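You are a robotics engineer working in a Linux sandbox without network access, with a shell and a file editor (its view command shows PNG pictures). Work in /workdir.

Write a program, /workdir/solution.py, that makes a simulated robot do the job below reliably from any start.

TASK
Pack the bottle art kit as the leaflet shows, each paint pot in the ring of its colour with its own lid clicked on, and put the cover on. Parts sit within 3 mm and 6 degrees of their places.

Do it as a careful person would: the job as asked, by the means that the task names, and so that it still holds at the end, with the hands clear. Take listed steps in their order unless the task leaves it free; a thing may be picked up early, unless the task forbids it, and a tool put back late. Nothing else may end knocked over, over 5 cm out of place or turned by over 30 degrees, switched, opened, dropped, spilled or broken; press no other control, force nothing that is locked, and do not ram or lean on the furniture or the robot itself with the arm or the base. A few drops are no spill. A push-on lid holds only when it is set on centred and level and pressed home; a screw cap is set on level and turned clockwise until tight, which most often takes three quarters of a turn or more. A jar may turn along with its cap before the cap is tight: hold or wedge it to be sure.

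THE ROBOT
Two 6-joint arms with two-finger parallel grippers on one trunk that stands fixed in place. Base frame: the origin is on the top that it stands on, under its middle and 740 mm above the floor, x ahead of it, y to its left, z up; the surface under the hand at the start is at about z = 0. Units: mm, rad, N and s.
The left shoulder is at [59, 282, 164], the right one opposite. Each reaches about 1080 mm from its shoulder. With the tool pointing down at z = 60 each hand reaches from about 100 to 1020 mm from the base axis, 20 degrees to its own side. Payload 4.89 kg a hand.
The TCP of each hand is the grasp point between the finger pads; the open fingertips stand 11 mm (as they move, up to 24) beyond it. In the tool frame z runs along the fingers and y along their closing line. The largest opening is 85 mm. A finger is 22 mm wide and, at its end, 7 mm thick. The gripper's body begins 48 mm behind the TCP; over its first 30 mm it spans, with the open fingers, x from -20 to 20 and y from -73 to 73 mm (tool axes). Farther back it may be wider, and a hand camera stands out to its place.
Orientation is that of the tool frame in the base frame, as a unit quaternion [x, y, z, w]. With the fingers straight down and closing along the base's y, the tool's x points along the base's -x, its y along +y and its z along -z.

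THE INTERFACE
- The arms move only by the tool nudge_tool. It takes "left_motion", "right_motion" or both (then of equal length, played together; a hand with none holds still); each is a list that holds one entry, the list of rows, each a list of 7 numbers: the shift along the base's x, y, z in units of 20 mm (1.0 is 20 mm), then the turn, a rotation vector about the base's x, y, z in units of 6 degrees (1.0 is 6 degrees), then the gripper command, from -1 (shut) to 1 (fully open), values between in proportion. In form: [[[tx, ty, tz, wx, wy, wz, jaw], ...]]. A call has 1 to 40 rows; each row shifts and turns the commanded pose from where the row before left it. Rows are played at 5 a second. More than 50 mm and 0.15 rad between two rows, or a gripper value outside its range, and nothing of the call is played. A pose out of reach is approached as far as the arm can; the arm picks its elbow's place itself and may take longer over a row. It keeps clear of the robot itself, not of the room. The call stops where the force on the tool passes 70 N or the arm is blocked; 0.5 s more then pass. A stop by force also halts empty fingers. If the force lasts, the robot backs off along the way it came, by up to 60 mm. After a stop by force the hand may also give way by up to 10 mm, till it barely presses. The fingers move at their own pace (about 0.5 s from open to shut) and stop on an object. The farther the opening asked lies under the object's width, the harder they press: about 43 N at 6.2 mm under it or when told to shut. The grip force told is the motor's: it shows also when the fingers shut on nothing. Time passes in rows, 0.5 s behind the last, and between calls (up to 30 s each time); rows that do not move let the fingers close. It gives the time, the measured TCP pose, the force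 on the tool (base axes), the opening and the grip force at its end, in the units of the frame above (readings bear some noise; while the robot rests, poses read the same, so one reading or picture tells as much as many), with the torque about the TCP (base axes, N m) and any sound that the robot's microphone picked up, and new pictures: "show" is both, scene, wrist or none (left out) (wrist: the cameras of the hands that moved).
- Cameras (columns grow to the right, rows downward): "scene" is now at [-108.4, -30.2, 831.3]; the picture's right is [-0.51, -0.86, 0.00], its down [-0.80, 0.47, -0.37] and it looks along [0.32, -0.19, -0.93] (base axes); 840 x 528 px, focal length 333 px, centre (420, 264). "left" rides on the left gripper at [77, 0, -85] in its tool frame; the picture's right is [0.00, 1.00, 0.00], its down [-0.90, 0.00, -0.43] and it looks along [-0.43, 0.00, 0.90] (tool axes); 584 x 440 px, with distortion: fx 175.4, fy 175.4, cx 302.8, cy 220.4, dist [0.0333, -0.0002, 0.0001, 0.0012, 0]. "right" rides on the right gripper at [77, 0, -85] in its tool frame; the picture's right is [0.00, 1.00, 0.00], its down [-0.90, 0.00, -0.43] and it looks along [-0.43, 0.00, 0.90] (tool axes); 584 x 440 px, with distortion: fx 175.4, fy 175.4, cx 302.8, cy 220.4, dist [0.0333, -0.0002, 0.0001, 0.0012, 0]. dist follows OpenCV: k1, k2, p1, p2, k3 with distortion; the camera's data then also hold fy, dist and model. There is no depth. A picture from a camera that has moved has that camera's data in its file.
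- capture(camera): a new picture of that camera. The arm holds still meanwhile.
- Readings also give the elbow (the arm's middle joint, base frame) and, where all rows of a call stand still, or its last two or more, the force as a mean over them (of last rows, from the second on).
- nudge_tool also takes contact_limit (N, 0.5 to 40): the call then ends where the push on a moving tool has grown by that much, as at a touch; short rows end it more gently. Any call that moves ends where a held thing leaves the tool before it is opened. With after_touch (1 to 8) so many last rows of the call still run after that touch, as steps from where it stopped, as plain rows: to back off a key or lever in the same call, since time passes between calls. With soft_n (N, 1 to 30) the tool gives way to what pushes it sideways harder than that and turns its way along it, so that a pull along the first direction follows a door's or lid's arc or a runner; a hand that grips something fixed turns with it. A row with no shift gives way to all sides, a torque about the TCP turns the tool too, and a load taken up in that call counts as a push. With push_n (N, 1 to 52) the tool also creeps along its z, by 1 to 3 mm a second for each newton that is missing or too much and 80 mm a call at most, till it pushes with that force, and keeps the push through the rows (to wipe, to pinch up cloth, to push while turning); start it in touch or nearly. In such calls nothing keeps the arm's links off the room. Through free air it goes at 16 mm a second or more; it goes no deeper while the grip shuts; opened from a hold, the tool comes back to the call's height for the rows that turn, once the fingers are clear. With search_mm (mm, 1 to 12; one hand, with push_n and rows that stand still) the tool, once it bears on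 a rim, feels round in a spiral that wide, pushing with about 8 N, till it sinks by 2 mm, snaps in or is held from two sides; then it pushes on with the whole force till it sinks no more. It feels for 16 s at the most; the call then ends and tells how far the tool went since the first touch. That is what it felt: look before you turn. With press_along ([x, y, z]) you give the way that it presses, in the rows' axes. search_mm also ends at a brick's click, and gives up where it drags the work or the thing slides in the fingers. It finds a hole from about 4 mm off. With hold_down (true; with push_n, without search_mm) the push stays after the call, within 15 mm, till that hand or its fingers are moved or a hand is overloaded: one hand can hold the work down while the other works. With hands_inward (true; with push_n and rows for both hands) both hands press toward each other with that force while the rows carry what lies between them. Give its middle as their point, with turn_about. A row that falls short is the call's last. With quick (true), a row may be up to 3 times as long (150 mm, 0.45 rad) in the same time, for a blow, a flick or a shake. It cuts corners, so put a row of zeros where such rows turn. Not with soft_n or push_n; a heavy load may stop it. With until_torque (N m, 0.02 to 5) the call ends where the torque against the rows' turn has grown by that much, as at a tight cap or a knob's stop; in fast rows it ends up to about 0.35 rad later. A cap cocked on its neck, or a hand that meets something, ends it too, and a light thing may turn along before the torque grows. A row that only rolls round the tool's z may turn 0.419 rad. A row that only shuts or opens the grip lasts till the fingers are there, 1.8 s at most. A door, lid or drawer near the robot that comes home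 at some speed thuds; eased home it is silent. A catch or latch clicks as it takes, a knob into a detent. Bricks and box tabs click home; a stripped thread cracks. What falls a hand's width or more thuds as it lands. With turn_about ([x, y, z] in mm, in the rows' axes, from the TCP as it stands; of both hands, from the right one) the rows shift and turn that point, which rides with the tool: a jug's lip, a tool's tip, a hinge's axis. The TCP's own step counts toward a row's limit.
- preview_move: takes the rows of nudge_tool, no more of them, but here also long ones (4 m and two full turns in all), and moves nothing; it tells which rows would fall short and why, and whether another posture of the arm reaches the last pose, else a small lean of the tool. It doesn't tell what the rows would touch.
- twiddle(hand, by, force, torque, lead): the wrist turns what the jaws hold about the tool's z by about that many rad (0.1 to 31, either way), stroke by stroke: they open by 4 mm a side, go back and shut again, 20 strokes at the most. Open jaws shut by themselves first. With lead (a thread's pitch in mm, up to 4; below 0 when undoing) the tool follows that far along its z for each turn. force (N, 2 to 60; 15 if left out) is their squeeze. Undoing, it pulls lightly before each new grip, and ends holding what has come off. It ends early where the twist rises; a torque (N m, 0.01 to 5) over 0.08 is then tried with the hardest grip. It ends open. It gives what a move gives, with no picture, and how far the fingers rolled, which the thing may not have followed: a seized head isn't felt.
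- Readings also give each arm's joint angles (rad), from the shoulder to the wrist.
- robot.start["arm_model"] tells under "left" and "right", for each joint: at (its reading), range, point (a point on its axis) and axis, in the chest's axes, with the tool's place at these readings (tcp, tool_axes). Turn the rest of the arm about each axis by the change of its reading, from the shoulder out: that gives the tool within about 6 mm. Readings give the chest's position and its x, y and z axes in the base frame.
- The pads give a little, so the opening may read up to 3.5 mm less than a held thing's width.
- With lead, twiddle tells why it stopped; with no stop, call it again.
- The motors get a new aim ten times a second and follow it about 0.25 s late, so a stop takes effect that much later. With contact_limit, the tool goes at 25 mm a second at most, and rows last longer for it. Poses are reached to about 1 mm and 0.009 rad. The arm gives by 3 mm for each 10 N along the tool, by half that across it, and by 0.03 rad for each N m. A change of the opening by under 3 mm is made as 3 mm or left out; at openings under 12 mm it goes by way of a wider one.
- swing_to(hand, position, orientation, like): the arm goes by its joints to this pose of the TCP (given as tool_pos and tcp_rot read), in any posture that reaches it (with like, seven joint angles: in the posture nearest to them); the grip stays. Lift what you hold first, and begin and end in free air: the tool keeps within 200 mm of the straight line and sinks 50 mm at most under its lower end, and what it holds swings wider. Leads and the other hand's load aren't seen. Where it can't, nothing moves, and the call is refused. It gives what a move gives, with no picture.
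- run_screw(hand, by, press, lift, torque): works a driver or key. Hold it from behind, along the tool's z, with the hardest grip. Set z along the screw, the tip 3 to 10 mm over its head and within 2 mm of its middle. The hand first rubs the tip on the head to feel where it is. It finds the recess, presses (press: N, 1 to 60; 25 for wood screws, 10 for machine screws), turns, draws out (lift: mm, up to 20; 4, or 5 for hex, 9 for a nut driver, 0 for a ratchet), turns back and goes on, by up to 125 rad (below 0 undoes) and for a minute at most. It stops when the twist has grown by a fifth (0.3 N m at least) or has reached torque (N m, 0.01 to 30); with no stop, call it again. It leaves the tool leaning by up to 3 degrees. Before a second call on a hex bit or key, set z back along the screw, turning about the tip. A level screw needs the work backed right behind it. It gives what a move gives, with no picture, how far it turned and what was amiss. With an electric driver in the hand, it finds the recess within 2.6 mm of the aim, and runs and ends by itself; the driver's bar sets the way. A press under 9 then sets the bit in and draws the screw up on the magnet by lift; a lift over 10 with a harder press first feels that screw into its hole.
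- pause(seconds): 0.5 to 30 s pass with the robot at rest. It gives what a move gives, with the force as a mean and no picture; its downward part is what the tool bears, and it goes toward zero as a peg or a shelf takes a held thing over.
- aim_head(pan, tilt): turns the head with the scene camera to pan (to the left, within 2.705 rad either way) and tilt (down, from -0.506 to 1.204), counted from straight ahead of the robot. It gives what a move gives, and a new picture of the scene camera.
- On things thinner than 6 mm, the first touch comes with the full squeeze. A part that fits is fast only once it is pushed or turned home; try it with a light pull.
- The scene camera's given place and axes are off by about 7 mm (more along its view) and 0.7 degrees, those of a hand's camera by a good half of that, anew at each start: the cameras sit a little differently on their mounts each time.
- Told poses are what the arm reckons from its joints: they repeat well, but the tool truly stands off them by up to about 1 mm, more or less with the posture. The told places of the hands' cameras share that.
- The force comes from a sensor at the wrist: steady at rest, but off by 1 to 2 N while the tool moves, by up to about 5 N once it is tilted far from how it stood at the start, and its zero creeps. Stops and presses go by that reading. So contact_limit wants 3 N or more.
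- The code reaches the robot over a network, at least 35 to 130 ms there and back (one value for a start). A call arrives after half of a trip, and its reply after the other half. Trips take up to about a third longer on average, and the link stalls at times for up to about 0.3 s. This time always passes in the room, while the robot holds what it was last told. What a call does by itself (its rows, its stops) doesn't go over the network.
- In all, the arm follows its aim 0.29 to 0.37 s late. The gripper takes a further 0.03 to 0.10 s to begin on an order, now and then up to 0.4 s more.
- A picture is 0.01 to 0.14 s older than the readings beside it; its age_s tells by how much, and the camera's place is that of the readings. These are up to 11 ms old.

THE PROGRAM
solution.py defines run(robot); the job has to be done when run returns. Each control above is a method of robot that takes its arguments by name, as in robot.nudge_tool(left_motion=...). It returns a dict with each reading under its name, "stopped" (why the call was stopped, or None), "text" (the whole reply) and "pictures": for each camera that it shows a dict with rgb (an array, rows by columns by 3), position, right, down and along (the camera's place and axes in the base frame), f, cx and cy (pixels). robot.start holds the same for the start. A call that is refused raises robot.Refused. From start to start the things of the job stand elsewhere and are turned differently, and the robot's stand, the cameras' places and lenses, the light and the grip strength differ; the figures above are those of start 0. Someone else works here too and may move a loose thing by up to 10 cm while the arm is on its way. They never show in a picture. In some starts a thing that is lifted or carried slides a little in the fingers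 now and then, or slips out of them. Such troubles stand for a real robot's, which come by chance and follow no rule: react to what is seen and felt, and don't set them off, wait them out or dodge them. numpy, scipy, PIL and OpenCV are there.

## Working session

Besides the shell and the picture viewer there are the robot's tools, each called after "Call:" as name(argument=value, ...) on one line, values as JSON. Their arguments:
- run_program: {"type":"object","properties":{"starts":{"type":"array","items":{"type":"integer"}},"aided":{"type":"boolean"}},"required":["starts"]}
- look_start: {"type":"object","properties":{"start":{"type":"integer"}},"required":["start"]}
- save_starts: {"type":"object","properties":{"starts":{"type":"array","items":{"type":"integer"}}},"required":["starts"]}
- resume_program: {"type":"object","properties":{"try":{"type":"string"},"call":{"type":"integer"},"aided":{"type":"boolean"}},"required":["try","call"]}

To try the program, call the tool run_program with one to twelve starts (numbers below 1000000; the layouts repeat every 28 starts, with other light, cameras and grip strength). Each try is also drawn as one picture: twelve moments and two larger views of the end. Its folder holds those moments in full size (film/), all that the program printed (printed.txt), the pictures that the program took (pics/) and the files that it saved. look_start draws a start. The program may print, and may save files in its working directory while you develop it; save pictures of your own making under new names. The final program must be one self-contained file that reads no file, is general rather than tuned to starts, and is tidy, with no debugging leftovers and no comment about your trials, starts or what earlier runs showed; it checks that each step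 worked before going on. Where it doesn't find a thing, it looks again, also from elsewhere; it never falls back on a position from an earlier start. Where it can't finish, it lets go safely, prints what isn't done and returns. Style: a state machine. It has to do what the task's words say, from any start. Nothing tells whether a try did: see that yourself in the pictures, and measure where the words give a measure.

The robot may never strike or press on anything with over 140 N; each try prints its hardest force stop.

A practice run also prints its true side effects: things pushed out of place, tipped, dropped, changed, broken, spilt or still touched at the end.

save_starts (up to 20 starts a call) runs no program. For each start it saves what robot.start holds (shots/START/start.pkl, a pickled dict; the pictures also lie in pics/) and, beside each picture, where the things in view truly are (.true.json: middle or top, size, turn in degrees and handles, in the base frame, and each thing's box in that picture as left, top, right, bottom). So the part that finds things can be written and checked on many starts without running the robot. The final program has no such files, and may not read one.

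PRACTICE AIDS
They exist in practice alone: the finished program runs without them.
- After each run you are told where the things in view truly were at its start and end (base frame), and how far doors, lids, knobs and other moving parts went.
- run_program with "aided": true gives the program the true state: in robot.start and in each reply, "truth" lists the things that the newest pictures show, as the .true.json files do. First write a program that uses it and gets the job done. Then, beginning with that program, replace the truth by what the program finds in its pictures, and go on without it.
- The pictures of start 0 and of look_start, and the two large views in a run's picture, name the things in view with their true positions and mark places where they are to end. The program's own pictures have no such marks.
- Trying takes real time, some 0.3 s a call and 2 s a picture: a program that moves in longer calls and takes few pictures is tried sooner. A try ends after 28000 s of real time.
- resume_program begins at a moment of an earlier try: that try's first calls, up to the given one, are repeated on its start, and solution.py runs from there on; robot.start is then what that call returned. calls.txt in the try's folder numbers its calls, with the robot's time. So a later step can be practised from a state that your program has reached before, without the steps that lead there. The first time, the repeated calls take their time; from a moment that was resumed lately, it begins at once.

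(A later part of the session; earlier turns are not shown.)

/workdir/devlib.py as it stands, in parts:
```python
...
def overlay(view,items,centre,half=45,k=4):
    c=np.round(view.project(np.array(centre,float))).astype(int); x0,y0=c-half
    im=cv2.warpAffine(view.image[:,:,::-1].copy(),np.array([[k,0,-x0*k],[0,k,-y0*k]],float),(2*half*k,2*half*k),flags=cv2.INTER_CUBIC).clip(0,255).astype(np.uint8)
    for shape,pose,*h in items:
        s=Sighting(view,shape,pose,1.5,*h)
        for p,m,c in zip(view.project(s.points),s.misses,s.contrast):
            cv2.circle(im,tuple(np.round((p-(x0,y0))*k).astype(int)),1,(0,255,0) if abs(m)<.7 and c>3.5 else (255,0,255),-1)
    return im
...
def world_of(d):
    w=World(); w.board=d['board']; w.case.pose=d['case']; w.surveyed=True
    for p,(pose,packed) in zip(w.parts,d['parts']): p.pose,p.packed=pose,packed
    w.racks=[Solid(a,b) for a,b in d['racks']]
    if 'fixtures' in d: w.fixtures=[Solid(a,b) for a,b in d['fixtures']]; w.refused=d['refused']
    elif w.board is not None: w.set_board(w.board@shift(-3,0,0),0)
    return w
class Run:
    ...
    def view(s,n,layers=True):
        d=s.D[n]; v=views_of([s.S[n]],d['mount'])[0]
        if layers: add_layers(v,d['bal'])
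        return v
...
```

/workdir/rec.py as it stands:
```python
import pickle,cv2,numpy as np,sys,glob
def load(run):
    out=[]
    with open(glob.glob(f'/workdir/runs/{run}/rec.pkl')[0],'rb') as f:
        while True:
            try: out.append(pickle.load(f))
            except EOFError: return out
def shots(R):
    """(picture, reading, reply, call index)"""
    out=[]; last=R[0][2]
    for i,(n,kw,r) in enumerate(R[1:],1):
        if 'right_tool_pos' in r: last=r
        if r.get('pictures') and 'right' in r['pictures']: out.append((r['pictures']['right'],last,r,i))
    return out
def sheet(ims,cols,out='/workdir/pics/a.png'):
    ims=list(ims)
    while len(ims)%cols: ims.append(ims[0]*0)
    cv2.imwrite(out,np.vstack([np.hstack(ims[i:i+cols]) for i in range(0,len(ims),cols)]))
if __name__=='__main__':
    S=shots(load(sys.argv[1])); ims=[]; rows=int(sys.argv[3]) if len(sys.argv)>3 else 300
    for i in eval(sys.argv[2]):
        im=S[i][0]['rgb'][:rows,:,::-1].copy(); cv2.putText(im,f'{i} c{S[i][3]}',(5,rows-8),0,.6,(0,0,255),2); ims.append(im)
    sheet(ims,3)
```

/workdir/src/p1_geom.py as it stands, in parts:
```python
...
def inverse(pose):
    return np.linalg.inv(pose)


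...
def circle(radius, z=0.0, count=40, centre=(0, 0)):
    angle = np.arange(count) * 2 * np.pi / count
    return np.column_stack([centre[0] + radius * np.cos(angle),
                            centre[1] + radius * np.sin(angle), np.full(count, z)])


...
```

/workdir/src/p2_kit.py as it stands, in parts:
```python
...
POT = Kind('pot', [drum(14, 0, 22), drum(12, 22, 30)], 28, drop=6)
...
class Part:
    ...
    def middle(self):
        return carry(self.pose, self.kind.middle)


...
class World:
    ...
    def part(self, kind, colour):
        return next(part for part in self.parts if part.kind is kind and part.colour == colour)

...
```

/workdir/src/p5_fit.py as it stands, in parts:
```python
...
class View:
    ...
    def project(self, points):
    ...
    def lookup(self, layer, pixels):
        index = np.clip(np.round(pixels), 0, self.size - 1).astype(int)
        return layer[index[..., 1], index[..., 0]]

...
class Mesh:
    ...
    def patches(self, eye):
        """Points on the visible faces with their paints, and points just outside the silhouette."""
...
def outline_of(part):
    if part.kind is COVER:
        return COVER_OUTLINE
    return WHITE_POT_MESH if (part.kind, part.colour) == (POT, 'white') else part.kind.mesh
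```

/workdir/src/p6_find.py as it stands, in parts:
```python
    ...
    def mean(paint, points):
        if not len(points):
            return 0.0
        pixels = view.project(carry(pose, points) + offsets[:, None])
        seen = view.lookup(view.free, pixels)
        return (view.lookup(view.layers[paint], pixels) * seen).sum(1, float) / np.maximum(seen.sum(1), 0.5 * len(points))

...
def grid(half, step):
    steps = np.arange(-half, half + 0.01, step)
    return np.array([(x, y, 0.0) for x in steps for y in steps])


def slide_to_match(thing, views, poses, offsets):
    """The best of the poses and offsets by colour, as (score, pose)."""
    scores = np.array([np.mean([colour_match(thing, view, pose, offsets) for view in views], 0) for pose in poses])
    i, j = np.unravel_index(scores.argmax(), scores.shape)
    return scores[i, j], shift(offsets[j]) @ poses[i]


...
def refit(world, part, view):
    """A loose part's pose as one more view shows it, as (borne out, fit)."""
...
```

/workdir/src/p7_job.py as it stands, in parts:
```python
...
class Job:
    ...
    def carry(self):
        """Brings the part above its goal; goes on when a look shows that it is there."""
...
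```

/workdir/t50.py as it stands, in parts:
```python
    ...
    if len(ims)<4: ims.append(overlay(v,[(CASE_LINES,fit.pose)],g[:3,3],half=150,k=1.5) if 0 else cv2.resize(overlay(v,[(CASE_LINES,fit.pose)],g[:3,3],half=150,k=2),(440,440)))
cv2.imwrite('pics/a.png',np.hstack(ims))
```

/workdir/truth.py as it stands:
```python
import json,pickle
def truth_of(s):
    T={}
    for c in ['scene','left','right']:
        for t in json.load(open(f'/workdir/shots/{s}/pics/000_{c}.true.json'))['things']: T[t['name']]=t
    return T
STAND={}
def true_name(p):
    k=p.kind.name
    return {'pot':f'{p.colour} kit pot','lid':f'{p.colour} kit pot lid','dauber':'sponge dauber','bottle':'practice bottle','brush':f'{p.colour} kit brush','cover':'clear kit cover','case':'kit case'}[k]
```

```bash
cd /workdir && head -24 runs/032_start138/log.txt | cut -c1-130 | grep -v "lid\|brush"; cat > t52.py <<'E'
from devlib import *
r=Run('032_start138'); ims=[]
for n in (56,66):
    d=r.D[n]; w=world_of(d); p=w.part(POT,'yellow'); v=r.view(n)
    ok,fit=refit(w,p,v); print(d['bal'],ok,fit.support,slide_to_match(p,[v],[fit.pose],grid(0,1))[0])
    ims+= [overlay(v,[],p.middle(),half=55,k=4),overlay(v,[(outline_of(p),fit.pose)],p.middle(),half=55,k=4)]
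    px=v.project(carry(fit.pose,circle(5,30,8))); print(v.lookup(v.image,px).mean(0),v.lookup(v.layers['yellow'],px).mean())
    pts,paints,halo=p.kind.mesh.patches(carry(inverse(fit.pose),v.eye))
    for nm,q in (('own',pts[paints=='own']),('white',pts[paints=='white']),('halo',halo)):
        px=v.project(carry(fit.pose,q)); print(nm,len(q),v.lookup(v.image,px).mean(0),v.lookup(v.layers['yellow'],px).astype(float).mean(),v.lookup(v.layers['white'],px).astype(float).mean())
ims[2]=cv2.resize(v.image[:,:,::-1].astype(np.uint8),(440,440))
cv2.imwrite('pics/a.png',np.hstack(ims))
E
python3 t52.py
```

```text
calibrated 8 [1.34, 2.06, 8.37] [-0.13, 0.24, -0.16] 1.67
board [507.05, -78.95] -0.04 -4.0
found clear cover 0.89 0.87 [417.26, -357.51, 44.52] tilt 0.76 False T[417, -358, 45] y-90 t0
found white bottle 0.85 0.92 [489.61, 234.14, 19.21] tilt 0.0 False T[490, 235, 19] y178 t0
found red pot 0.71 0.86 [216.06, 126.5, 24.18] tilt 0.0 False T[216, 127, 24] y139 t0
found green pot 0.69 0.83 [283.98, 276.42, 24.08] tilt 0.0 False T[284, 277, 24] y134 t0
found black pot 0.73 0.8 [277.1, 126.54, 24.12] tilt 0.0 False T[277, 127, 24] y29 t0
found blue pot 0.62 0.82 [238.99, 222.5, 24.07] tilt 0.0 False T[239, 223, 24] y-2 t0
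found yellow pot 0.61 0.8 [89.53, 56.85, 15.61] tilt 0.0 False T[90, 58, 15] y149 t0
found white pot 0.56 0.73 [180.94, 186.33, 22.26] tilt 2.86 False T[181, 187, 24] y-104 t0
found sponge dauber 0.72 0.82 [455.8, -170.52, 29.66] tilt 0.0 False T[456, -170, 29] y-82 t0
CHOOSE green pot 39 53 [400.96, -9.65, 0.1]
  plan green pot cost 0.01 lean [0.0] open 46 spot None
  look 41 True 0.78 101.87 [-0.38, 0.41, 0.01] [283.6, 276.83, 24.09] T[284, 277, 24] y134 t0
  hold 0.81 85.9 [-0.48, 0.01, -0.1, -0.0, -0.18, 0.0]
  grip 44 27.8 [0.45, 0.27, 0.29] [0.4, 0.2, 1.0]
[0.98 1.   1.1 ] False 0.5349477415385667 0.15807458126183713
[69.12 63.25 37.25] 0.3735
own 54 [58.19 54.44 40.78] 0.19600423177083334 0.0
white 33 [53.58 53.58 54.79] 0.0 0.04428562973484849
halo 40 [72.18 73.28 71.65] 0.0 0.061944770812988284
[0.98 1.   1.1 ] False 0.4339082294858763 0.13250146730981693
[67.12 62.62 42.75] 0.125
own 54 [59.41 56.02 44.04] 0.16671187789351852 0.0
white 33 [54.64 54.82 57.06] 0.0 0.02987023555871212
halo 40 [73.6  74.7  73.35] 0.0 0.05344390869140625
```

View /workdir/pics/a.png

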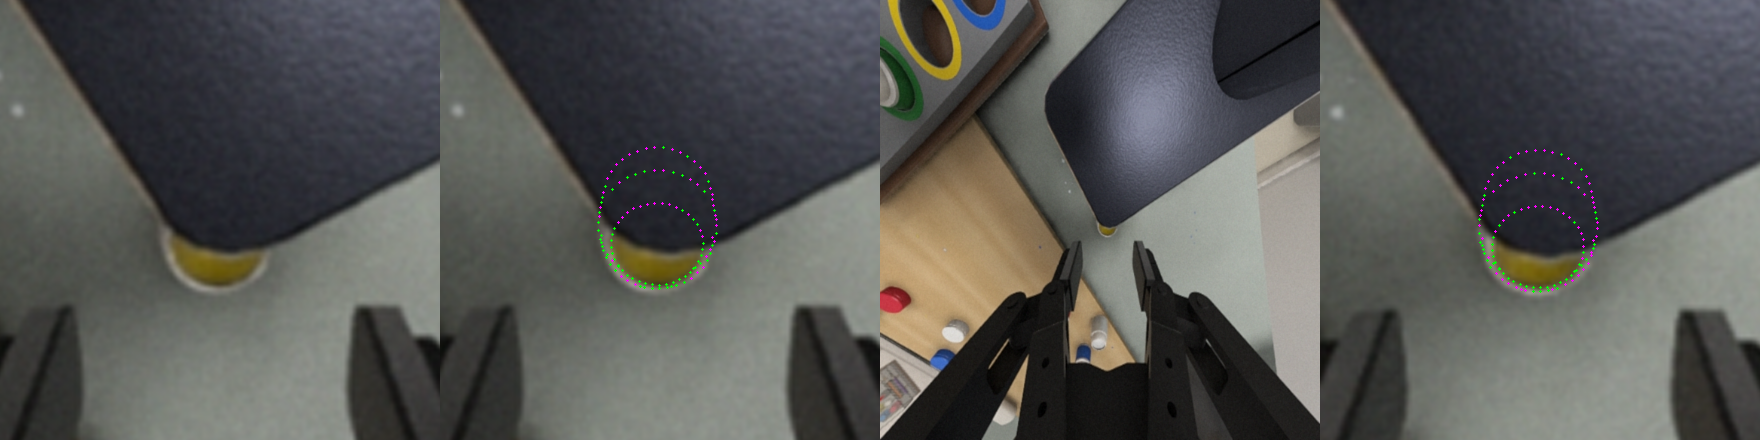

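```bash
cd /workdir && ls && wc -l src/*.py && cat src/p1_geom.py src/p2_kit.py
```

```text
a.txt
b.txt
b_drop.py
b_survey.py
body.py
build.py
cal
dev_rec.py
devlib.py
ed.py
endcheck.py
fix5.pkl
hold0.pkl
hold1.pkl
met1.py
met2.py
mont.py
mounts.pkl
ortho.py
par.sh
pics
prevdata.pkl
rec.py
runs
selffit.pkl
setb.sh
shots
show.py
sl_0_0.15.txt
sl_14_2.txt
sl_1_0.3.txt
sl_1_0.3_0_0.004_0.2.txt
sl_1_0.6.txt
sl_1_0.6_0.06_0.006_0.15.txt
sl_2_0.3.txt
sl_2_0.3_0.06_0.006_0.17.txt
sl_2_0.5.txt
sl_2_0.5_0.04_0.004_0.15.txt
sl_3_0.3.txt
sl_3_0.3_0.04_0.004_0.15.txt
sl_3_0.3_0.04_0.007_0.15.txt
sl_4_0.4.txt
sl_4_0.4_0.06_0.006_0.15.txt
sl_9_9.txt
slides0.pkl
slides1.pkl
solution.py
src
src_v1
start0
t10.py
t11.py
t12.py
t13.py
t14.py
t15.py
t16.py
t17.py
t18.py
t19.py
t2.py
t20.py
t21.py
t22.py
t23.py
t24.py
t25.py
t26.py
t27.py
t28.py
t29.py
t3.py
t30.py
t31.py
t32.py
t33.py
t34.py
t35.py
t36.py
t37.py
t38.py
t39.py
t4.py
t40.py
t41.py
t42.py
t43.py
t44.py
t45.py
t46.py
t47.py
t48.sh
t49.py
t5.py
t50.py
t51.py
t52.py
t6.py
t7.py
t8.py
t9.py
t_fitself.py
t_fitself2.py
t_fitself3.py
t_hold.py
t_kin.py
t_plan.py
t_prev.py
t_short.py
t_slide.py
tab.py
top0.pkl
top1.pkl
truth.py
vis0.py
xlib.py
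   305 src/p1_geom.py
   192 src/p2_kit.py
   299 src/p3_plan.py
   105 src/p4_arm.py
   317 src/p5_fit.py
   486 src/p6_find.py
   492 src/p7_job.py
  2196 total
"""Packs the bottle art kit: the pots and their lids, the dauber, the bottle, the brushes and the cover.

The right arm does the work, guided by its hand camera. The things are found by their colours and measured
by fitting their outlines to the edges in the pictures. The state machine is the class Job at the end.
"""
import itertools
from collections import Counter

import cv2
import numpy as np
from scipy.ndimage import gaussian_filter1d
from scipy.optimize import least_squares
from scipy.spatial.transform import Rotation

# ---------------------------------------------------------------------------
# Poses: 4 x 4 matrices, lengths in mm
# ---------------------------------------------------------------------------
X, Y, Z = np.eye(3)
DEG = np.pi / 180


def unit(v):
    return v / np.maximum(np.linalg.norm(v, axis=-1, keepdims=True), 1e-9)


def shift(*v):
    pose = np.eye(4)
    pose[:3, 3] = np.ravel(v)
    return pose


def turn(rotvec):
    pose = np.eye(4)
    pose[:3, :3] = cv2.Rodrigues(np.array(rotvec, float))[0]
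    return pose


def tipped(yaw, tilt=0.0):
    """Tilted about y and then turned about the vertical, both in degrees."""
    return turn(yaw * DEG * Z) @ turn(tilt * DEG * Y)


def rotvec_of(pose):
    return Rotation.from_matrix(pose[..., :3, :3]).as_rotvec()


def angle_of(pose):
    return np.linalg.norm(rotvec_of(pose), axis=-1)


def inverse(pose):
    return np.linalg.inv(pose)


def carry(pose, points):
    """Points given in the frame `pose` (or in several), in the outer frame."""
    points = np.asarray(points, float)
    if pose.ndim == 2:
        return points @ pose[:3, :3].T + pose[:3, 3]
    return points @ pose[:, :3, :3].transpose(0, 2, 1) + pose[:, None, :3, 3]


def swing(a, b):
    """The smallest turn that takes direction a to direction b."""
    axis = np.cross(a, b)
    if np.linalg.norm(axis) < 1e-9:
        axis = np.cross(a, X if abs(a[0]) < 0.9 else Y) * 1e-6
    return turn(unit(axis) * angle_between(a, b))


def angle_between(a, b):
    return np.arctan2(np.linalg.norm(np.cross(a, b)), np.dot(a, b))


def tilt_of(pose):
    return angle_between(pose[:3, 2], Z)


def yaw_of(pose):
    return np.arctan2(pose[1, 0], pose[0, 0])


def gap(a, b):
    return np.linalg.norm(a[:3, 3] - b[:3, 3])


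def circle(radius, z=0.0, count=40, centre=(0, 0)):
    angle = np.arange(count) * 2 * np.pi / count
    return np.column_stack([centre[0] + radius * np.cos(angle),
                            centre[1] + radius * np.sin(angle), np.full(count, z)])


DOWN = turn(np.pi * Y)      # tool pointing down, its camera toward the robot


class Solid:
    """A box, or with round=True a cylinder along its z: what has to be kept clear of."""

    def __init__(self, pose, half, round=False):
        self.pose, self.half, self.round = pose, np.array(half, float), round

    def at(self, pose):
        return Solid(pose @ self.pose, self.half, self.round)

    def distance(self, points):
        q = np.abs((points - self.pose[:3, 3]) @ self.pose[:3, :3])
        if self.round:
            q = np.stack([np.hypot(q[..., 0], q[..., 1]), q[..., 2]], -1) - self.half[1:]
        else:
            q = q - self.half
        return np.linalg.norm(np.maximum(q, 0), axis=-1) + np.minimum(q.max(-1), 0)

    def corners(self):
        if self.round:
            local = np.vstack([circle(self.half[0], z, 16) for z in (-self.half[2], self.half[2])])
        else:
            local = np.array(list(itertools.product((-1, 1), repeat=3))) * self.half
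        return carry(self.pose, local)

    def skin(self, spacing=25.0):
        """Points spread over the surface."""
        steps = [np.linspace(-h, h, int(2 * h / spacing) + 2) for h in self.half]
        if self.round:
            local = np.vstack([circle(self.half[0], z, 12) for z in steps[2]])
        else:
            local = np.array(list(itertools.product(*steps)))
            local = local[np.isclose(np.abs(local), self.half).sum(1) >= 2]
        return carry(self.pose, local)


def box(low, high):
    low, high = np.array(low, float), np.array(high, float)
    return Solid(shift((low + high) / 2), (high - low) / 2)


def rod(a, b, radius):
    a, b = np.array(a, float), np.array(b, float)
    return Solid(shift((a + b) / 2) @ swing(Z, b - a), (radius, radius, np.linalg.norm(b - a) / 2), True)


# ---------------------------------------------------------------------------
# The robot: kinematics and shape of the right arm (the left is its mirror image)
# ---------------------------------------------------------------------------
SHOULDER = np.array([60.0, -420.0, 164.0])
UPPER_ARM, FOREARM, WRIST_LINK, HAND_LENGTH, WRIST_OFFSET = 425.0, 392.0, 100.0, 242.0, 134.0
CHAIN = [(shift(SHOULDER), Z), (np.eye(4), Y), (shift(0, 0, UPPER_ARM), Y),         # way to each joint, and its axis
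         (shift(0, 7, FOREARM) @ turn(90 * DEG * Y), -Y), (shift(0, WRIST_OFFSET - 7, WRIST_LINK), -Z),
         (shift(0, HAND_LENGTH, 0) @ turn(90 * DEG * Y) @ turn(-90 * DEG * X), Z)]
JOINT_LOW = np.array([-2.9, -1.6, 0.25, -1.1, 0.3, -2.98])
JOINT_HIGH = np.array([2.9, 1.9, 2.8, 4.7, 2.84, 2.98])
PARKED = np.array([90, 0, 20, 20, 90, 0]) * DEG
MIRROR = np.diag([1.0, -1.0, 1.0, 1.0])
CAMERA_AT = np.array([77.0, 0.0, -85.0])
FULL_OPENING = 85.0


def link_frames(q):
    """Forward kinematics: for rows of joint angles, the base's frame and that behind each joint. The last is the tool's."""
    frames = [np.tile(np.eye(4), (len(q), 1, 1))]
    for (way, axis), angles in zip(CHAIN, q.T):
        joint = frames[0].copy()
        joint[:, :3, :3] = Rotation.from_rotvec(np.outer(angles, axis)).as_matrix()
        frames.append(frames[-1] @ way @ joint)
    return frames


def joints_for(tools):
    """Inverse kinematics in the elbow-up posture; NaN where a pose is out of reach."""
    x, axis = tools[:, :3, 0], tools[:, :3, 2]
    last = tools[:, :3, 3] - HAND_LENGTH * axis - SHOULDER
    with np.errstate(invalid='ignore'):
        q1 = np.arctan2(last[:, 1], last[:, 0]) - np.arcsin(WRIST_OFFSET / np.hypot(last[:, 0], last[:, 1]))
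        ahead = np.outer(np.cos(q1), X) + np.outer(np.sin(q1), Y)
        q5 = np.arccos((axis * np.cross(Z, ahead)).sum(1))
        pitch = np.arctan2(-(axis * ahead).sum(1), -axis[:, 2])
        link = np.cos(pitch)[:, None] * ahead - np.outer(np.sin(pitch), Z)
        first = last - WRIST_LINK * link
        out, up = (first * ahead).sum(1), first[:, 2]
        q3 = np.arccos((out ** 2 + up ** 2 - UPPER_ARM ** 2 - FOREARM ** 2) / (2 * UPPER_ARM * FOREARM))
    q2 = np.arctan2(out, up) - np.arctan2(FOREARM * np.sin(q3), UPPER_ARM + FOREARM * np.cos(q3))
    q6 = np.arctan2((np.cross(x, link) * axis).sum(1), -(link * x).sum(1))
    return np.column_stack([q1, q2, q3, q2 + q3 - pitch, q5, q6])


# The robot as the arm's controller keeps it apart from itself: capsules (frame, start, end, radius).
STAND = [(0, (0, 0, 0), (0, 0, 26), 52), (0, (0, 0, 0), (0, 0, 81), 32), (0, (-2, 0, 103), (-75, 0, 409), 18),
         (0, (-86, 0, 419), (-100, 0, 900), 18), (0, (64, 412, 42), (43, 427, 175), 87),
         (0, (53, 446, 160), (-82, 414, 187), 75), (0, (-84, 428, 164), (-81, 426, 589), 54)]
BASE = [(0, (73, -415, 35), (50, -421, 190), 86)]
UPPER = [(1, (0, 56, 13), (0, 134, -2), 69), (2, (0, 135, -6), (0, 152, 384), 82)]
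ELBOW = [(3, (0, 18, -6), (0, 124, 7), 64)]
LOWER = [(3, (0, -14, 12), (0, 18, 414), 49)]
WRIST = [(4, (0, -17, 11), (0, 116, -9), 49), (4, (0, 143, -37), (0, 145, 104), 21), (5, (0, -31, 0), (0, 90, 0), 37)]
HAND = [(6, (0, 0, -129), (-9, 0, -101), 47), (6, (0, -60, -47), (0, 60, -47), 19),
        (6, (0, -46, 0), (0, 46, 0), 12), (6, (49, 0, -110), (80, 0, -98), 17)]
KEPT_APART = [(UPPER[1:] + ELBOW + LOWER + WRIST + HAND, STAND), (WRIST + HAND, BASE + UPPER), (LOWER, BASE), (HAND, LOWER)]


def capsules_at(frames, capsules):
    """Starts, spans and radii of the capsules."""
    ends = np.stack([carry(frames[frame], (start, end)) for frame, start, end, _ in capsules], 1)
    return ends[:, :, 0], ends[:, :, 1] - ends[:, :, 0], np.array([capsule[3] for capsule in capsules], float)


def room_between(first, second):
    """The least distance between two sets of capsules, for each pose."""
    u, v, w = first[1][:, :, None], second[1][:, None], first[0][:, :, None] - second[0][:, None]
    uu, uv, vv, uw, vw = ((a * b).sum(-1) for a, b in ((u, u), (u, v), (v, v), (u, w), (v, w)))
    s = np.clip((uv * vw - vv * uw) / np.maximum(uu * vv - uv ** 2, 1e-6), 0, 1)
    t = np.clip((uv * s + vw) / vv, 0, 1)
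    s = np.clip((uv * t - uw) / np.maximum(uu, 1e-6), 0, 1)
    return (np.linalg.norm(w + s[..., None] * u - t[..., None] * v, axis=-1) - first[2][:, None] - second[2]).min((1, 2))


def bare_links(frames, capsules):
    """The links with their true thickness."""
    starts, spans, radii = capsules_at(frames, capsules)
    return starts, spans, np.clip(radii, 44, 62)


def fingertip(opening):
    """How far the fingertips stand beyond the TCP."""
    return float(np.interp(opening, [0, 15, 30, 46, 60, 85], [23.8, 24.2, 23.3, 21.4, 18.9, 11.0]))


def hand_balls(opening):
    """The gripper and its camera as balls (x, y, z, radius) in the tool frame."""
    tip, half = fingertip(opening), opening / 2
    finger = [(x, half + y, tip - back, 0) for x in (-11, -4, 4, 11)
              for y, back in ((0, 0), (7.5, 0), (0, 9), (7.5, 9), (0, 19), (8.5, 19), (14, 30), (23, 41))]
    finger += [(x, half + 25, tip - back, 8) for x in (-7, 7) for back in (51, 68)]
    finger += [(0, 56, -80, 15), (10, 28, -58, 12), (-10, 28, -58, 12)]
    body = [(0, 0, -68, 22), (0, 0, -100, 39), (0, 0, -125, 40), (-34, 0, -119, 23), (85, 0, -97, 23), (55, 0, -118, 18)]
    return np.array(finger + [(x, -y, z, r) for x, y, z, r in finger] + body, float)


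TABLE = box((-1500, -1500, -100), (1500, 1500, 0))
ROBOT_BODY = [rod((0, 0, 0), (0, 0, 42), 50), rod((0, 0, 0), (0, 0, 100), 30), box((-130, -28, 78), (73, 28, 102)),
              rod((-15, 0, 100), (-83, 0, 390), 27), rod((-83, 0, 390), (-100, 0, 900), 30),
              rod((60, -420, 0), (60, -420, 225), 68), rod((60, 420, 0), (60, 420, 235), 76),
              rod((60, 420, 164), (-140, 420, 164), 62)]


class Space:
    """Tells how much room the arm, the hand and its load have.

    fixed: the room's fixtures; loose: what the hand has to pass; refused: poses that the arm would not take.
    """

    def __init__(self, fixed, loose, refused):
        self.fixed, self.loose, self.refused = fixed, loose, refused

    def arm_room(self, tools, opening, load=None):
        """Spare room toward the robot itself and the fixtures; negative where a pose won't do."""
        q = joints_for(tools)
        room = np.full(len(q), -1e3)
        valid = ((q > JOINT_LOW) & (q < JOINT_HIGH)).all(1)
        if valid.any():
            frames, tools = link_frames(q[valid]), tools[valid]
            rooms = [room_between(capsules_at(frames, a), capsules_at(frames, b)) - 4 for a, b in KEPT_APART]
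            starts, spans, radii = bare_links(frames, ELBOW + LOWER + WRIST)
            arm = starts[:, None] + np.linspace(0, 1, 6)[:, None, None] * spans[:, None]
            hand, hand_radii = self.hand_points(tools, opening)
            rooms += [(solid.distance(arm) - radii).min((1, 2)) - 12 for solid in self.fixed + [TABLE.at(shift(0, 0, 15))]]
            rooms += [(solid.distance(hand) - hand_radii).min(1) - 5 for solid in self.fixed + ROBOT_BODY]
            rooms += [np.linalg.norm(tools[:, :3, 3] - pose[:3, 3], axis=1) + 150 * angle_of(tools @ inverse(pose)) - 25
                      for pose in self.refused]
            if load is not None:
                held = carry(tools, load)
                rooms += [solid.distance(held).min(1) - 4 for solid in self.fixed + ROBOT_BODY]
                rooms += [room_between((held, 0 * held, np.zeros(len(load))), bare_links(frames, UPPER + LOWER)) - 6]
            room[valid] = np.min(rooms, 0)
        return room

    def hand_room(self, tools, opening, load=None):
        """Distance from the hand and its load to the nearest loose thing or surface."""
        points, radii = self.hand_points(tools, opening)
        if load is not None:
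            points, radii = np.concatenate([points, carry(tools, load)], 1), np.append(radii, np.zeros(len(load)))
        middle = (points.max((0, 1)) + points.min((0, 1))) / 2
        reach = np.linalg.norm(points - middle, axis=-1).max() + 60
        rooms = [(solid.distance(points) - radii).min(1) for solid in self.loose if solid.distance(middle) < reach]
        return np.min(rooms + [np.full(len(tools), 60.0)], 0)

    @staticmethod
    def hand_points(tools, opening):
        balls = hand_balls(opening)
        return carry(tools, balls[:, :3]), balls[:, 3]


def blend(a, b, extra_turns=0, step=15.0, turn_step=0.06):
    """Poses from a to b: straight, turning about the vertical, with the lean carried along in the hand's frame."""
    def split(tool):
        x, y, z, w = Rotation.from_matrix((tool @ DOWN.T)[:3, :3]).as_quat()
        yaw = 2 * np.arctan2(z, w)
        return yaw, rotvec_of(turn(-yaw * Z) @ tool @ DOWN.T)
    (yaw_a, lean_a), (yaw_b, lean_b) = split(a), split(b)
    roll = (yaw_b - yaw_a + np.pi) % (2 * np.pi) - np.pi + 2 * np.pi * extra_turns
    count = int(max(gap(a, b) / step, np.hypot(roll, np.linalg.norm(lean_b - lean_a)) / turn_step)) + 1
    share = np.linspace(0, 1, count + 1)[:, None]
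    tools = np.tile(np.eye(4), (count + 1, 1, 1))
    turned = Rotation.from_rotvec((yaw_a + share * roll) * Z) * Rotation.from_rotvec(lean_a + share * (lean_b - lean_a))
    tools[:, :3, :3] = turned.as_matrix() @ DOWN[:3, :3]
    tools[:, :3, 3] = a[:3, 3] + share * (b[:3, 3] - a[:3, 3])
    return tools


# ---------------------------------------------------------------------------
# The kit. Round parts have their axis along their z, the others lie along their x.
# ---------------------------------------------------------------------------
BOARD_TOP = 9.0
RACK_HEIGHT = 10.0          # of a brush in its rack above the board
FOAM_TOP = 21.0             # above the case's foot; the case's frame lies in the foam's top
WELL_DEPTH, POCKET_DEPTH, BRUSH_REST = 12.0, 7.0, 10.7
WELLS = {'green': (-1, 51), 'yellow': (-48, 51), 'blue': (-95, 51),
         'black': (-1, 5), 'white': (-48, 5), 'red': (-95, 5)}
DAUBER_HOLE, POCKET, POCKET_HALF = (42, 28), (90, 21), (24.35, 47.25)
BRUSH_LINES = {'purple': -60, 'orange': -34}
LID_SEAT = 22.8             # of a lid's rim above the foot of its pot


class Kind:
    """Shape of a part and how to take hold of it.

    spins: turns about z that leave the part's place the same; entry: how far above its place it
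    meets that place's rim; drop: how far it may slide into its place by itself.
    """

    def __init__(self, name, solids, width=0.0, spins=24, entry=WELL_DEPTH, drop=0.0):
        self.name, self.solids, self.width, self.entry, self.drop = name, solids, width, entry, drop
        self.round = spins > 2
        self.spins = [turn(k * 2 * np.pi / spins * Z) for k in range(spins)]
        self.skin = np.vstack([solid.skin() for solid in solids])
        self.middle = (self.skin.max(0) + self.skin.min(0)) / 2
        self.grasps = []            # those that serve to put the part in its place
        self.makeshifts = []        # those that only serve to get it out of a tight spot

    def grasps_at(self, pinch, beyond, leans, cost=0.0, edge=0.0, width=None, frames=None):
        """Grasps as (tool pose in the part's frame, width, cost), closing along the y of the frames or else of the spins.

        pinch: the point between the pads; beyond: how far the fingertips reach past it; leans: angles between
        the fingers and the frame's z, the best first; edge: how far the point lies beside the pads' middle.
        """
        width = width or self.width
        frames = [frame @ turn(half * np.pi * Z) for half in (0, 1) for frame in frames or self.spins[:(len(self.spins) + 1) // 2]]
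        return [(shift(pinch) @ frame @ turn(sign * lean * DEG * Y) @ DOWN @ shift(sign * edge, 0, beyond - less - fingertip(width)),
                 width, cost + min(abs(lean - leans[0]), 45) / 6 + 1.6 * less)
                for lean, sign, less, frame in itertools.product(leans, (1, -1), (0, 2.5), frames) if sign > 0 or lean % 180]


def drum(radius, low, high):
    return rod((0, 0, low), (0, 0, high), radius)


def foam():
    """The case's foam, as the blocks around and under the bottle's pocket."""
    (left, near), (right, far) = np.subtract(POCKET, POCKET_HALF), np.add(POCKET, POCKET_HALF)
    return [box((x0, y0, -WELL_DEPTH), (x1, y1, top)) for x0, y0, x1, y1, top in (
        (-120, -75, left, 75, 0), (right, -75, 120, 75, 0), (0, -75, 120, near, 0), (0, far, 120, 75, 0), (0, -75, 120, 75, -POCKET_DEPTH))]


POT = Kind('pot', [drum(14, 0, 22), drum(12, 22, 30)], 28, drop=6)
LID = Kind('lid', [drum(15.5, 0, 11)], 31, entry=7.2, drop=1)
DAUBER = Kind('dauber', [drum(13, 0, 18), drum(7, 18, 40)], 14, drop=2)
BRUSH = Kind('brush', [drum(5, -79.5, 79.5)], 10, entry=7, drop=3.5)
BOTTLE = Kind('bottle', [box((-46, -23, 0), (23, 23, 19)), rod((23, 0, 9.5), (46, 0, 9.5), 9)], 45, 1, POCKET_DEPTH, 4.5)
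COVER = Kind('cover', [box((-124.5, -79.5, 0), (124.5, 79.5, 54)), box((-30, -8, 54), (30, 8, 72))], 16, 2, drop=1)
CASE_BODY = [box((-126, -81, -FOAM_TOP), (126, 81, -WELL_DEPTH))] + foam()
CRADLES = [box((x - 4, -74, 0), (x + 4, -20, 13)) for x in (-40, 40)]
CASE = Kind('case', CASE_BODY + CRADLES, spins=1)

ANY_LEAN, UPSIDE_DOWN = (0, 15, 30, 45, 60, 75, 90, 120), (180, 165, 150, 135, 120)
POT.grasps = POT.grasps_at((0, 0, 16), 4.5, ANY_LEAN) + POT.grasps_at((0, 0, 10), 4.5, UPSIDE_DOWN, 4)
LID.grasps = (LID.grasps_at((0, 0, 6), 3.8, (0, 12, 24, 36, 48, 60, 90)) + LID.grasps_at((0, 0, 3), 4.5, UPSIDE_DOWN[:3], 4)
              + LID.grasps_at((0, 0, 2), 3, UPSIDE_DOWN[3:], 6, edge=-5))
DAUBER.grasps = DAUBER.grasps_at((0, 0, 30), 7, ANY_LEAN)
BRUSH.grasps = [grasp for along in (-5, -20, 10) for grasp in BRUSH.grasps_at((0, 0, along), 6, (90, 75, 105, 60, 120), along != -5)]
BOTTLE.grasps = BOTTLE.grasps_at((-4, 0, 9.5), 4, (0, 15))
COVER.grasps = COVER.grasps_at((0, 0, 64), 6, (0, 12))

ON_EDGE, ALL_ROUND = [turn(90 * DEG * X), turn(-90 * DEG * X)], range(0, 91, 15)
POT.makeshifts = (POT.grasps_at((0, 0, 27), 4, ANY_LEAN, width=25) + POT.grasps_at((0, 0, 4), 4, UPSIDE_DOWN)
                  + POT.grasps_at((0, 0, 15), -3, ALL_ROUND, width=30, frames=ON_EDGE))
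LID.makeshifts = LID.grasps_at((0, 0, 5.2), -5, ALL_ROUND, width=10.4, frames=ON_EDGE)
DAUBER.makeshifts = DAUBER.grasps_at((0, 0, 35), 3, ANY_LEAN) + DAUBER.grasps_at((0, 0, 9), 3, ANY_LEAN + UPSIDE_DOWN, 3, width=24)
BRUSH.makeshifts = [grasp for along in (-55, -38, 28) for grasp in BRUSH.grasps_at((0, 0, along), 5, (90, 70, 110))]
BOTTLE.makeshifts = [grasp for along in (-4, -20, -38, 10) for grasp in BOTTLE.grasps_at((along, 0, 9.5), 3, (0, 15, 30, 45))
                     + BOTTLE.grasps_at((along, 0, 9.5), -8, (0, 20), width=18, frames=ON_EDGE)]
BOTTLE.makeshifts += BOTTLE.grasps_at((37, 0, 9.5), 5, (0, 20), 3, width=15, frames=[turn(roll * DEG * X) for roll in range(-90, 91, 30)])


class Part:
    """A thing of the kit, where it was last seen, and its place in the case."""

    def __init__(self, kind, colour, place=None):
        self.kind, self.colour, self.place = kind, colour, place
        self.pose = None
        self.packed = False
        self.home = False           # heard to click, or felt to be all the way down
        self.missed_at = []         # where it was taken to be and was not

    def __str__(self):
        return f'{self.colour} {self.kind.name}'

    def solids(self):
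        return [] if self.pose is None else [solid.at(self.pose) for solid in self.kind.solids]

    def middle(self):
        return carry(self.pose, self.kind.middle)


def leaflet_order():
    """The parts in the order in which the leaflet packs them."""
    parts = []
    for row in (('green', 'yellow', 'blue'), ('black', 'white', 'red')):
        parts += [Part(POT, colour, shift(*WELLS[colour], -WELL_DEPTH)) for colour in row]
        parts += [Part(LID, colour, shift(*WELLS[colour], LID_SEAT - WELL_DEPTH)) for colour in row]
    parts.append(Part(DAUBER, 'sponge', shift(*DAUBER_HOLE, -WELL_DEPTH)))
    parts.append(Part(BOTTLE, 'white', shift(*POCKET, -POCKET_DEPTH) @ turn(90 * DEG * Z)))
    parts += [Part(BRUSH, colour, shift(5, y, BRUSH_REST) @ turn(90 * DEG * Y)) for colour, y in BRUSH_LINES.items()]
    parts.append(Part(COVER, 'clear', shift(0, 0, -WELL_DEPTH)))
    return parts


# The work place, in the frame of the board: its origin lies under the middle of the board's far edge.
BOARD = box((-340, -430, -20), (0, 430, BOARD_TOP))
WORK_AREA = box((-640, -540, -10), (130, 540, 150))
LEAFLET_WIDTH, LEAFLET_LEAN = 434.0, turn(33 * DEG * Y)
LEAFLET = box((0, -LEAFLET_WIDTH / 2 - 14, 0), (40, LEAFLET_WIDTH / 2 + 14, 310)).at(shift(2, 0, 0) @ LEAFLET_LEAN)
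CLOTHS = [box((-340, 480, 0), (0, 700, 45)), box((-340, -700, 0), (0, -480, 45))]
WALLS = [box((228, -1500, 0), (400, 1500, 1500)), box((128, -1500, 430), (400, 1500, 900)),         # with the shelf
         box((-1000, 715, 0), (400, 900, 1500))]


class World:
    """What is known of the things on the table."""

    def __init__(self):
        self.board = None
        self.fixtures = [solid.at(shift(482, 0, 0)) for solid in WALLS[:2]]
        self.case = Part(CASE, 'kit')
        self.parts = leaflet_order()
        self.racks = []
        self.refused = []
        self.surveyed = False
        self.offers = []  #DBG

    def part(self, kind, colour):
        return next(part for part in self.parts if part.kind is kind and part.colour == colour)

    def things(self):
        return [thing for thing in [self.case] + self.parts if thing.pose is not None]

    def set_board(self, board, leaflet_shift):
        self.board = board
        self.fixtures = [solid.at(board) for solid in WALLS + [LEAFLET.at(shift(leaflet_shift * Y))]]

    def set_case(self, pose):
        """What is packed goes along with the case."""
        for part in self.parts:
            if part.packed:
                part.pose = pose @ inverse(self.case.pose) @ part.pose
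        self.case.pose = pose

    def ground(self, points, with_case=True):
        """Height of the table, the board, the case's foam or its pocket under each point."""
        on_board = (np.abs(carry(inverse(self.board @ BOARD.pose), points)[:, :2]) < BOARD.half[:2]).all(1)
        height = np.where(on_board, BOARD_TOP, 0.0)
        if with_case and self.case.pose is not None:
            local = carry(inverse(self.case.pose), points)
            level = points[:, 2] - local[:, 2] - POCKET_DEPTH * (np.abs(local[:, :2] - POCKET) < POCKET_HALF).all(1)
            height = np.where((np.abs(local[:, :2]) < (120, 75)).all(1), level, height)
        return height

    def note_racks(self):
        """A brush that lies above the board lies in a rack."""
        for brush in self.things():
            if brush.kind is BRUSH and brush.pose[2, 3] > BOARD_TOP + RACK_HEIGHT:
                frame = shift(*brush.pose[:2, 3], BOARD_TOP) @ swing(X, unit(brush.pose[:3, 2] * (1, 1, 0)))
                self.racks += [box((x - 5, -12, 0), (x + 5, 12, 20)).at(frame) for x in (-45, 35)]

    def space(self, *without):
        if not self.surveyed:
            return Space(self.fixtures, [TABLE.at(shift(0, 0, 85))], self.refused)
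        loose = [TABLE] + [solid.at(self.board) for solid in [BOARD] + CLOTHS] + self.racks
        loose += [solid for thing in self.things() if thing not in without for solid in thing.solids()]
        return Space(self.fixtures, loose, self.refused)

    def offset(self, part):
        """How far the part is from its place: sideways and upward in mm, and in degrees."""
        place = self.case.pose @ part.place
        away = (part.middle() - carry(place, part.kind.middle)) @ self.case.pose[:3, :3]
        if part.kind.round:
            angle = angle_between(part.pose[:3, 2], place[:3, 2])
        else:
            angle = min(angle_of(inverse(place @ spin) @ part.pose) for spin in part.kind.spins)
        return np.hypot(*away[:2]), away[2], angle / DEG
```

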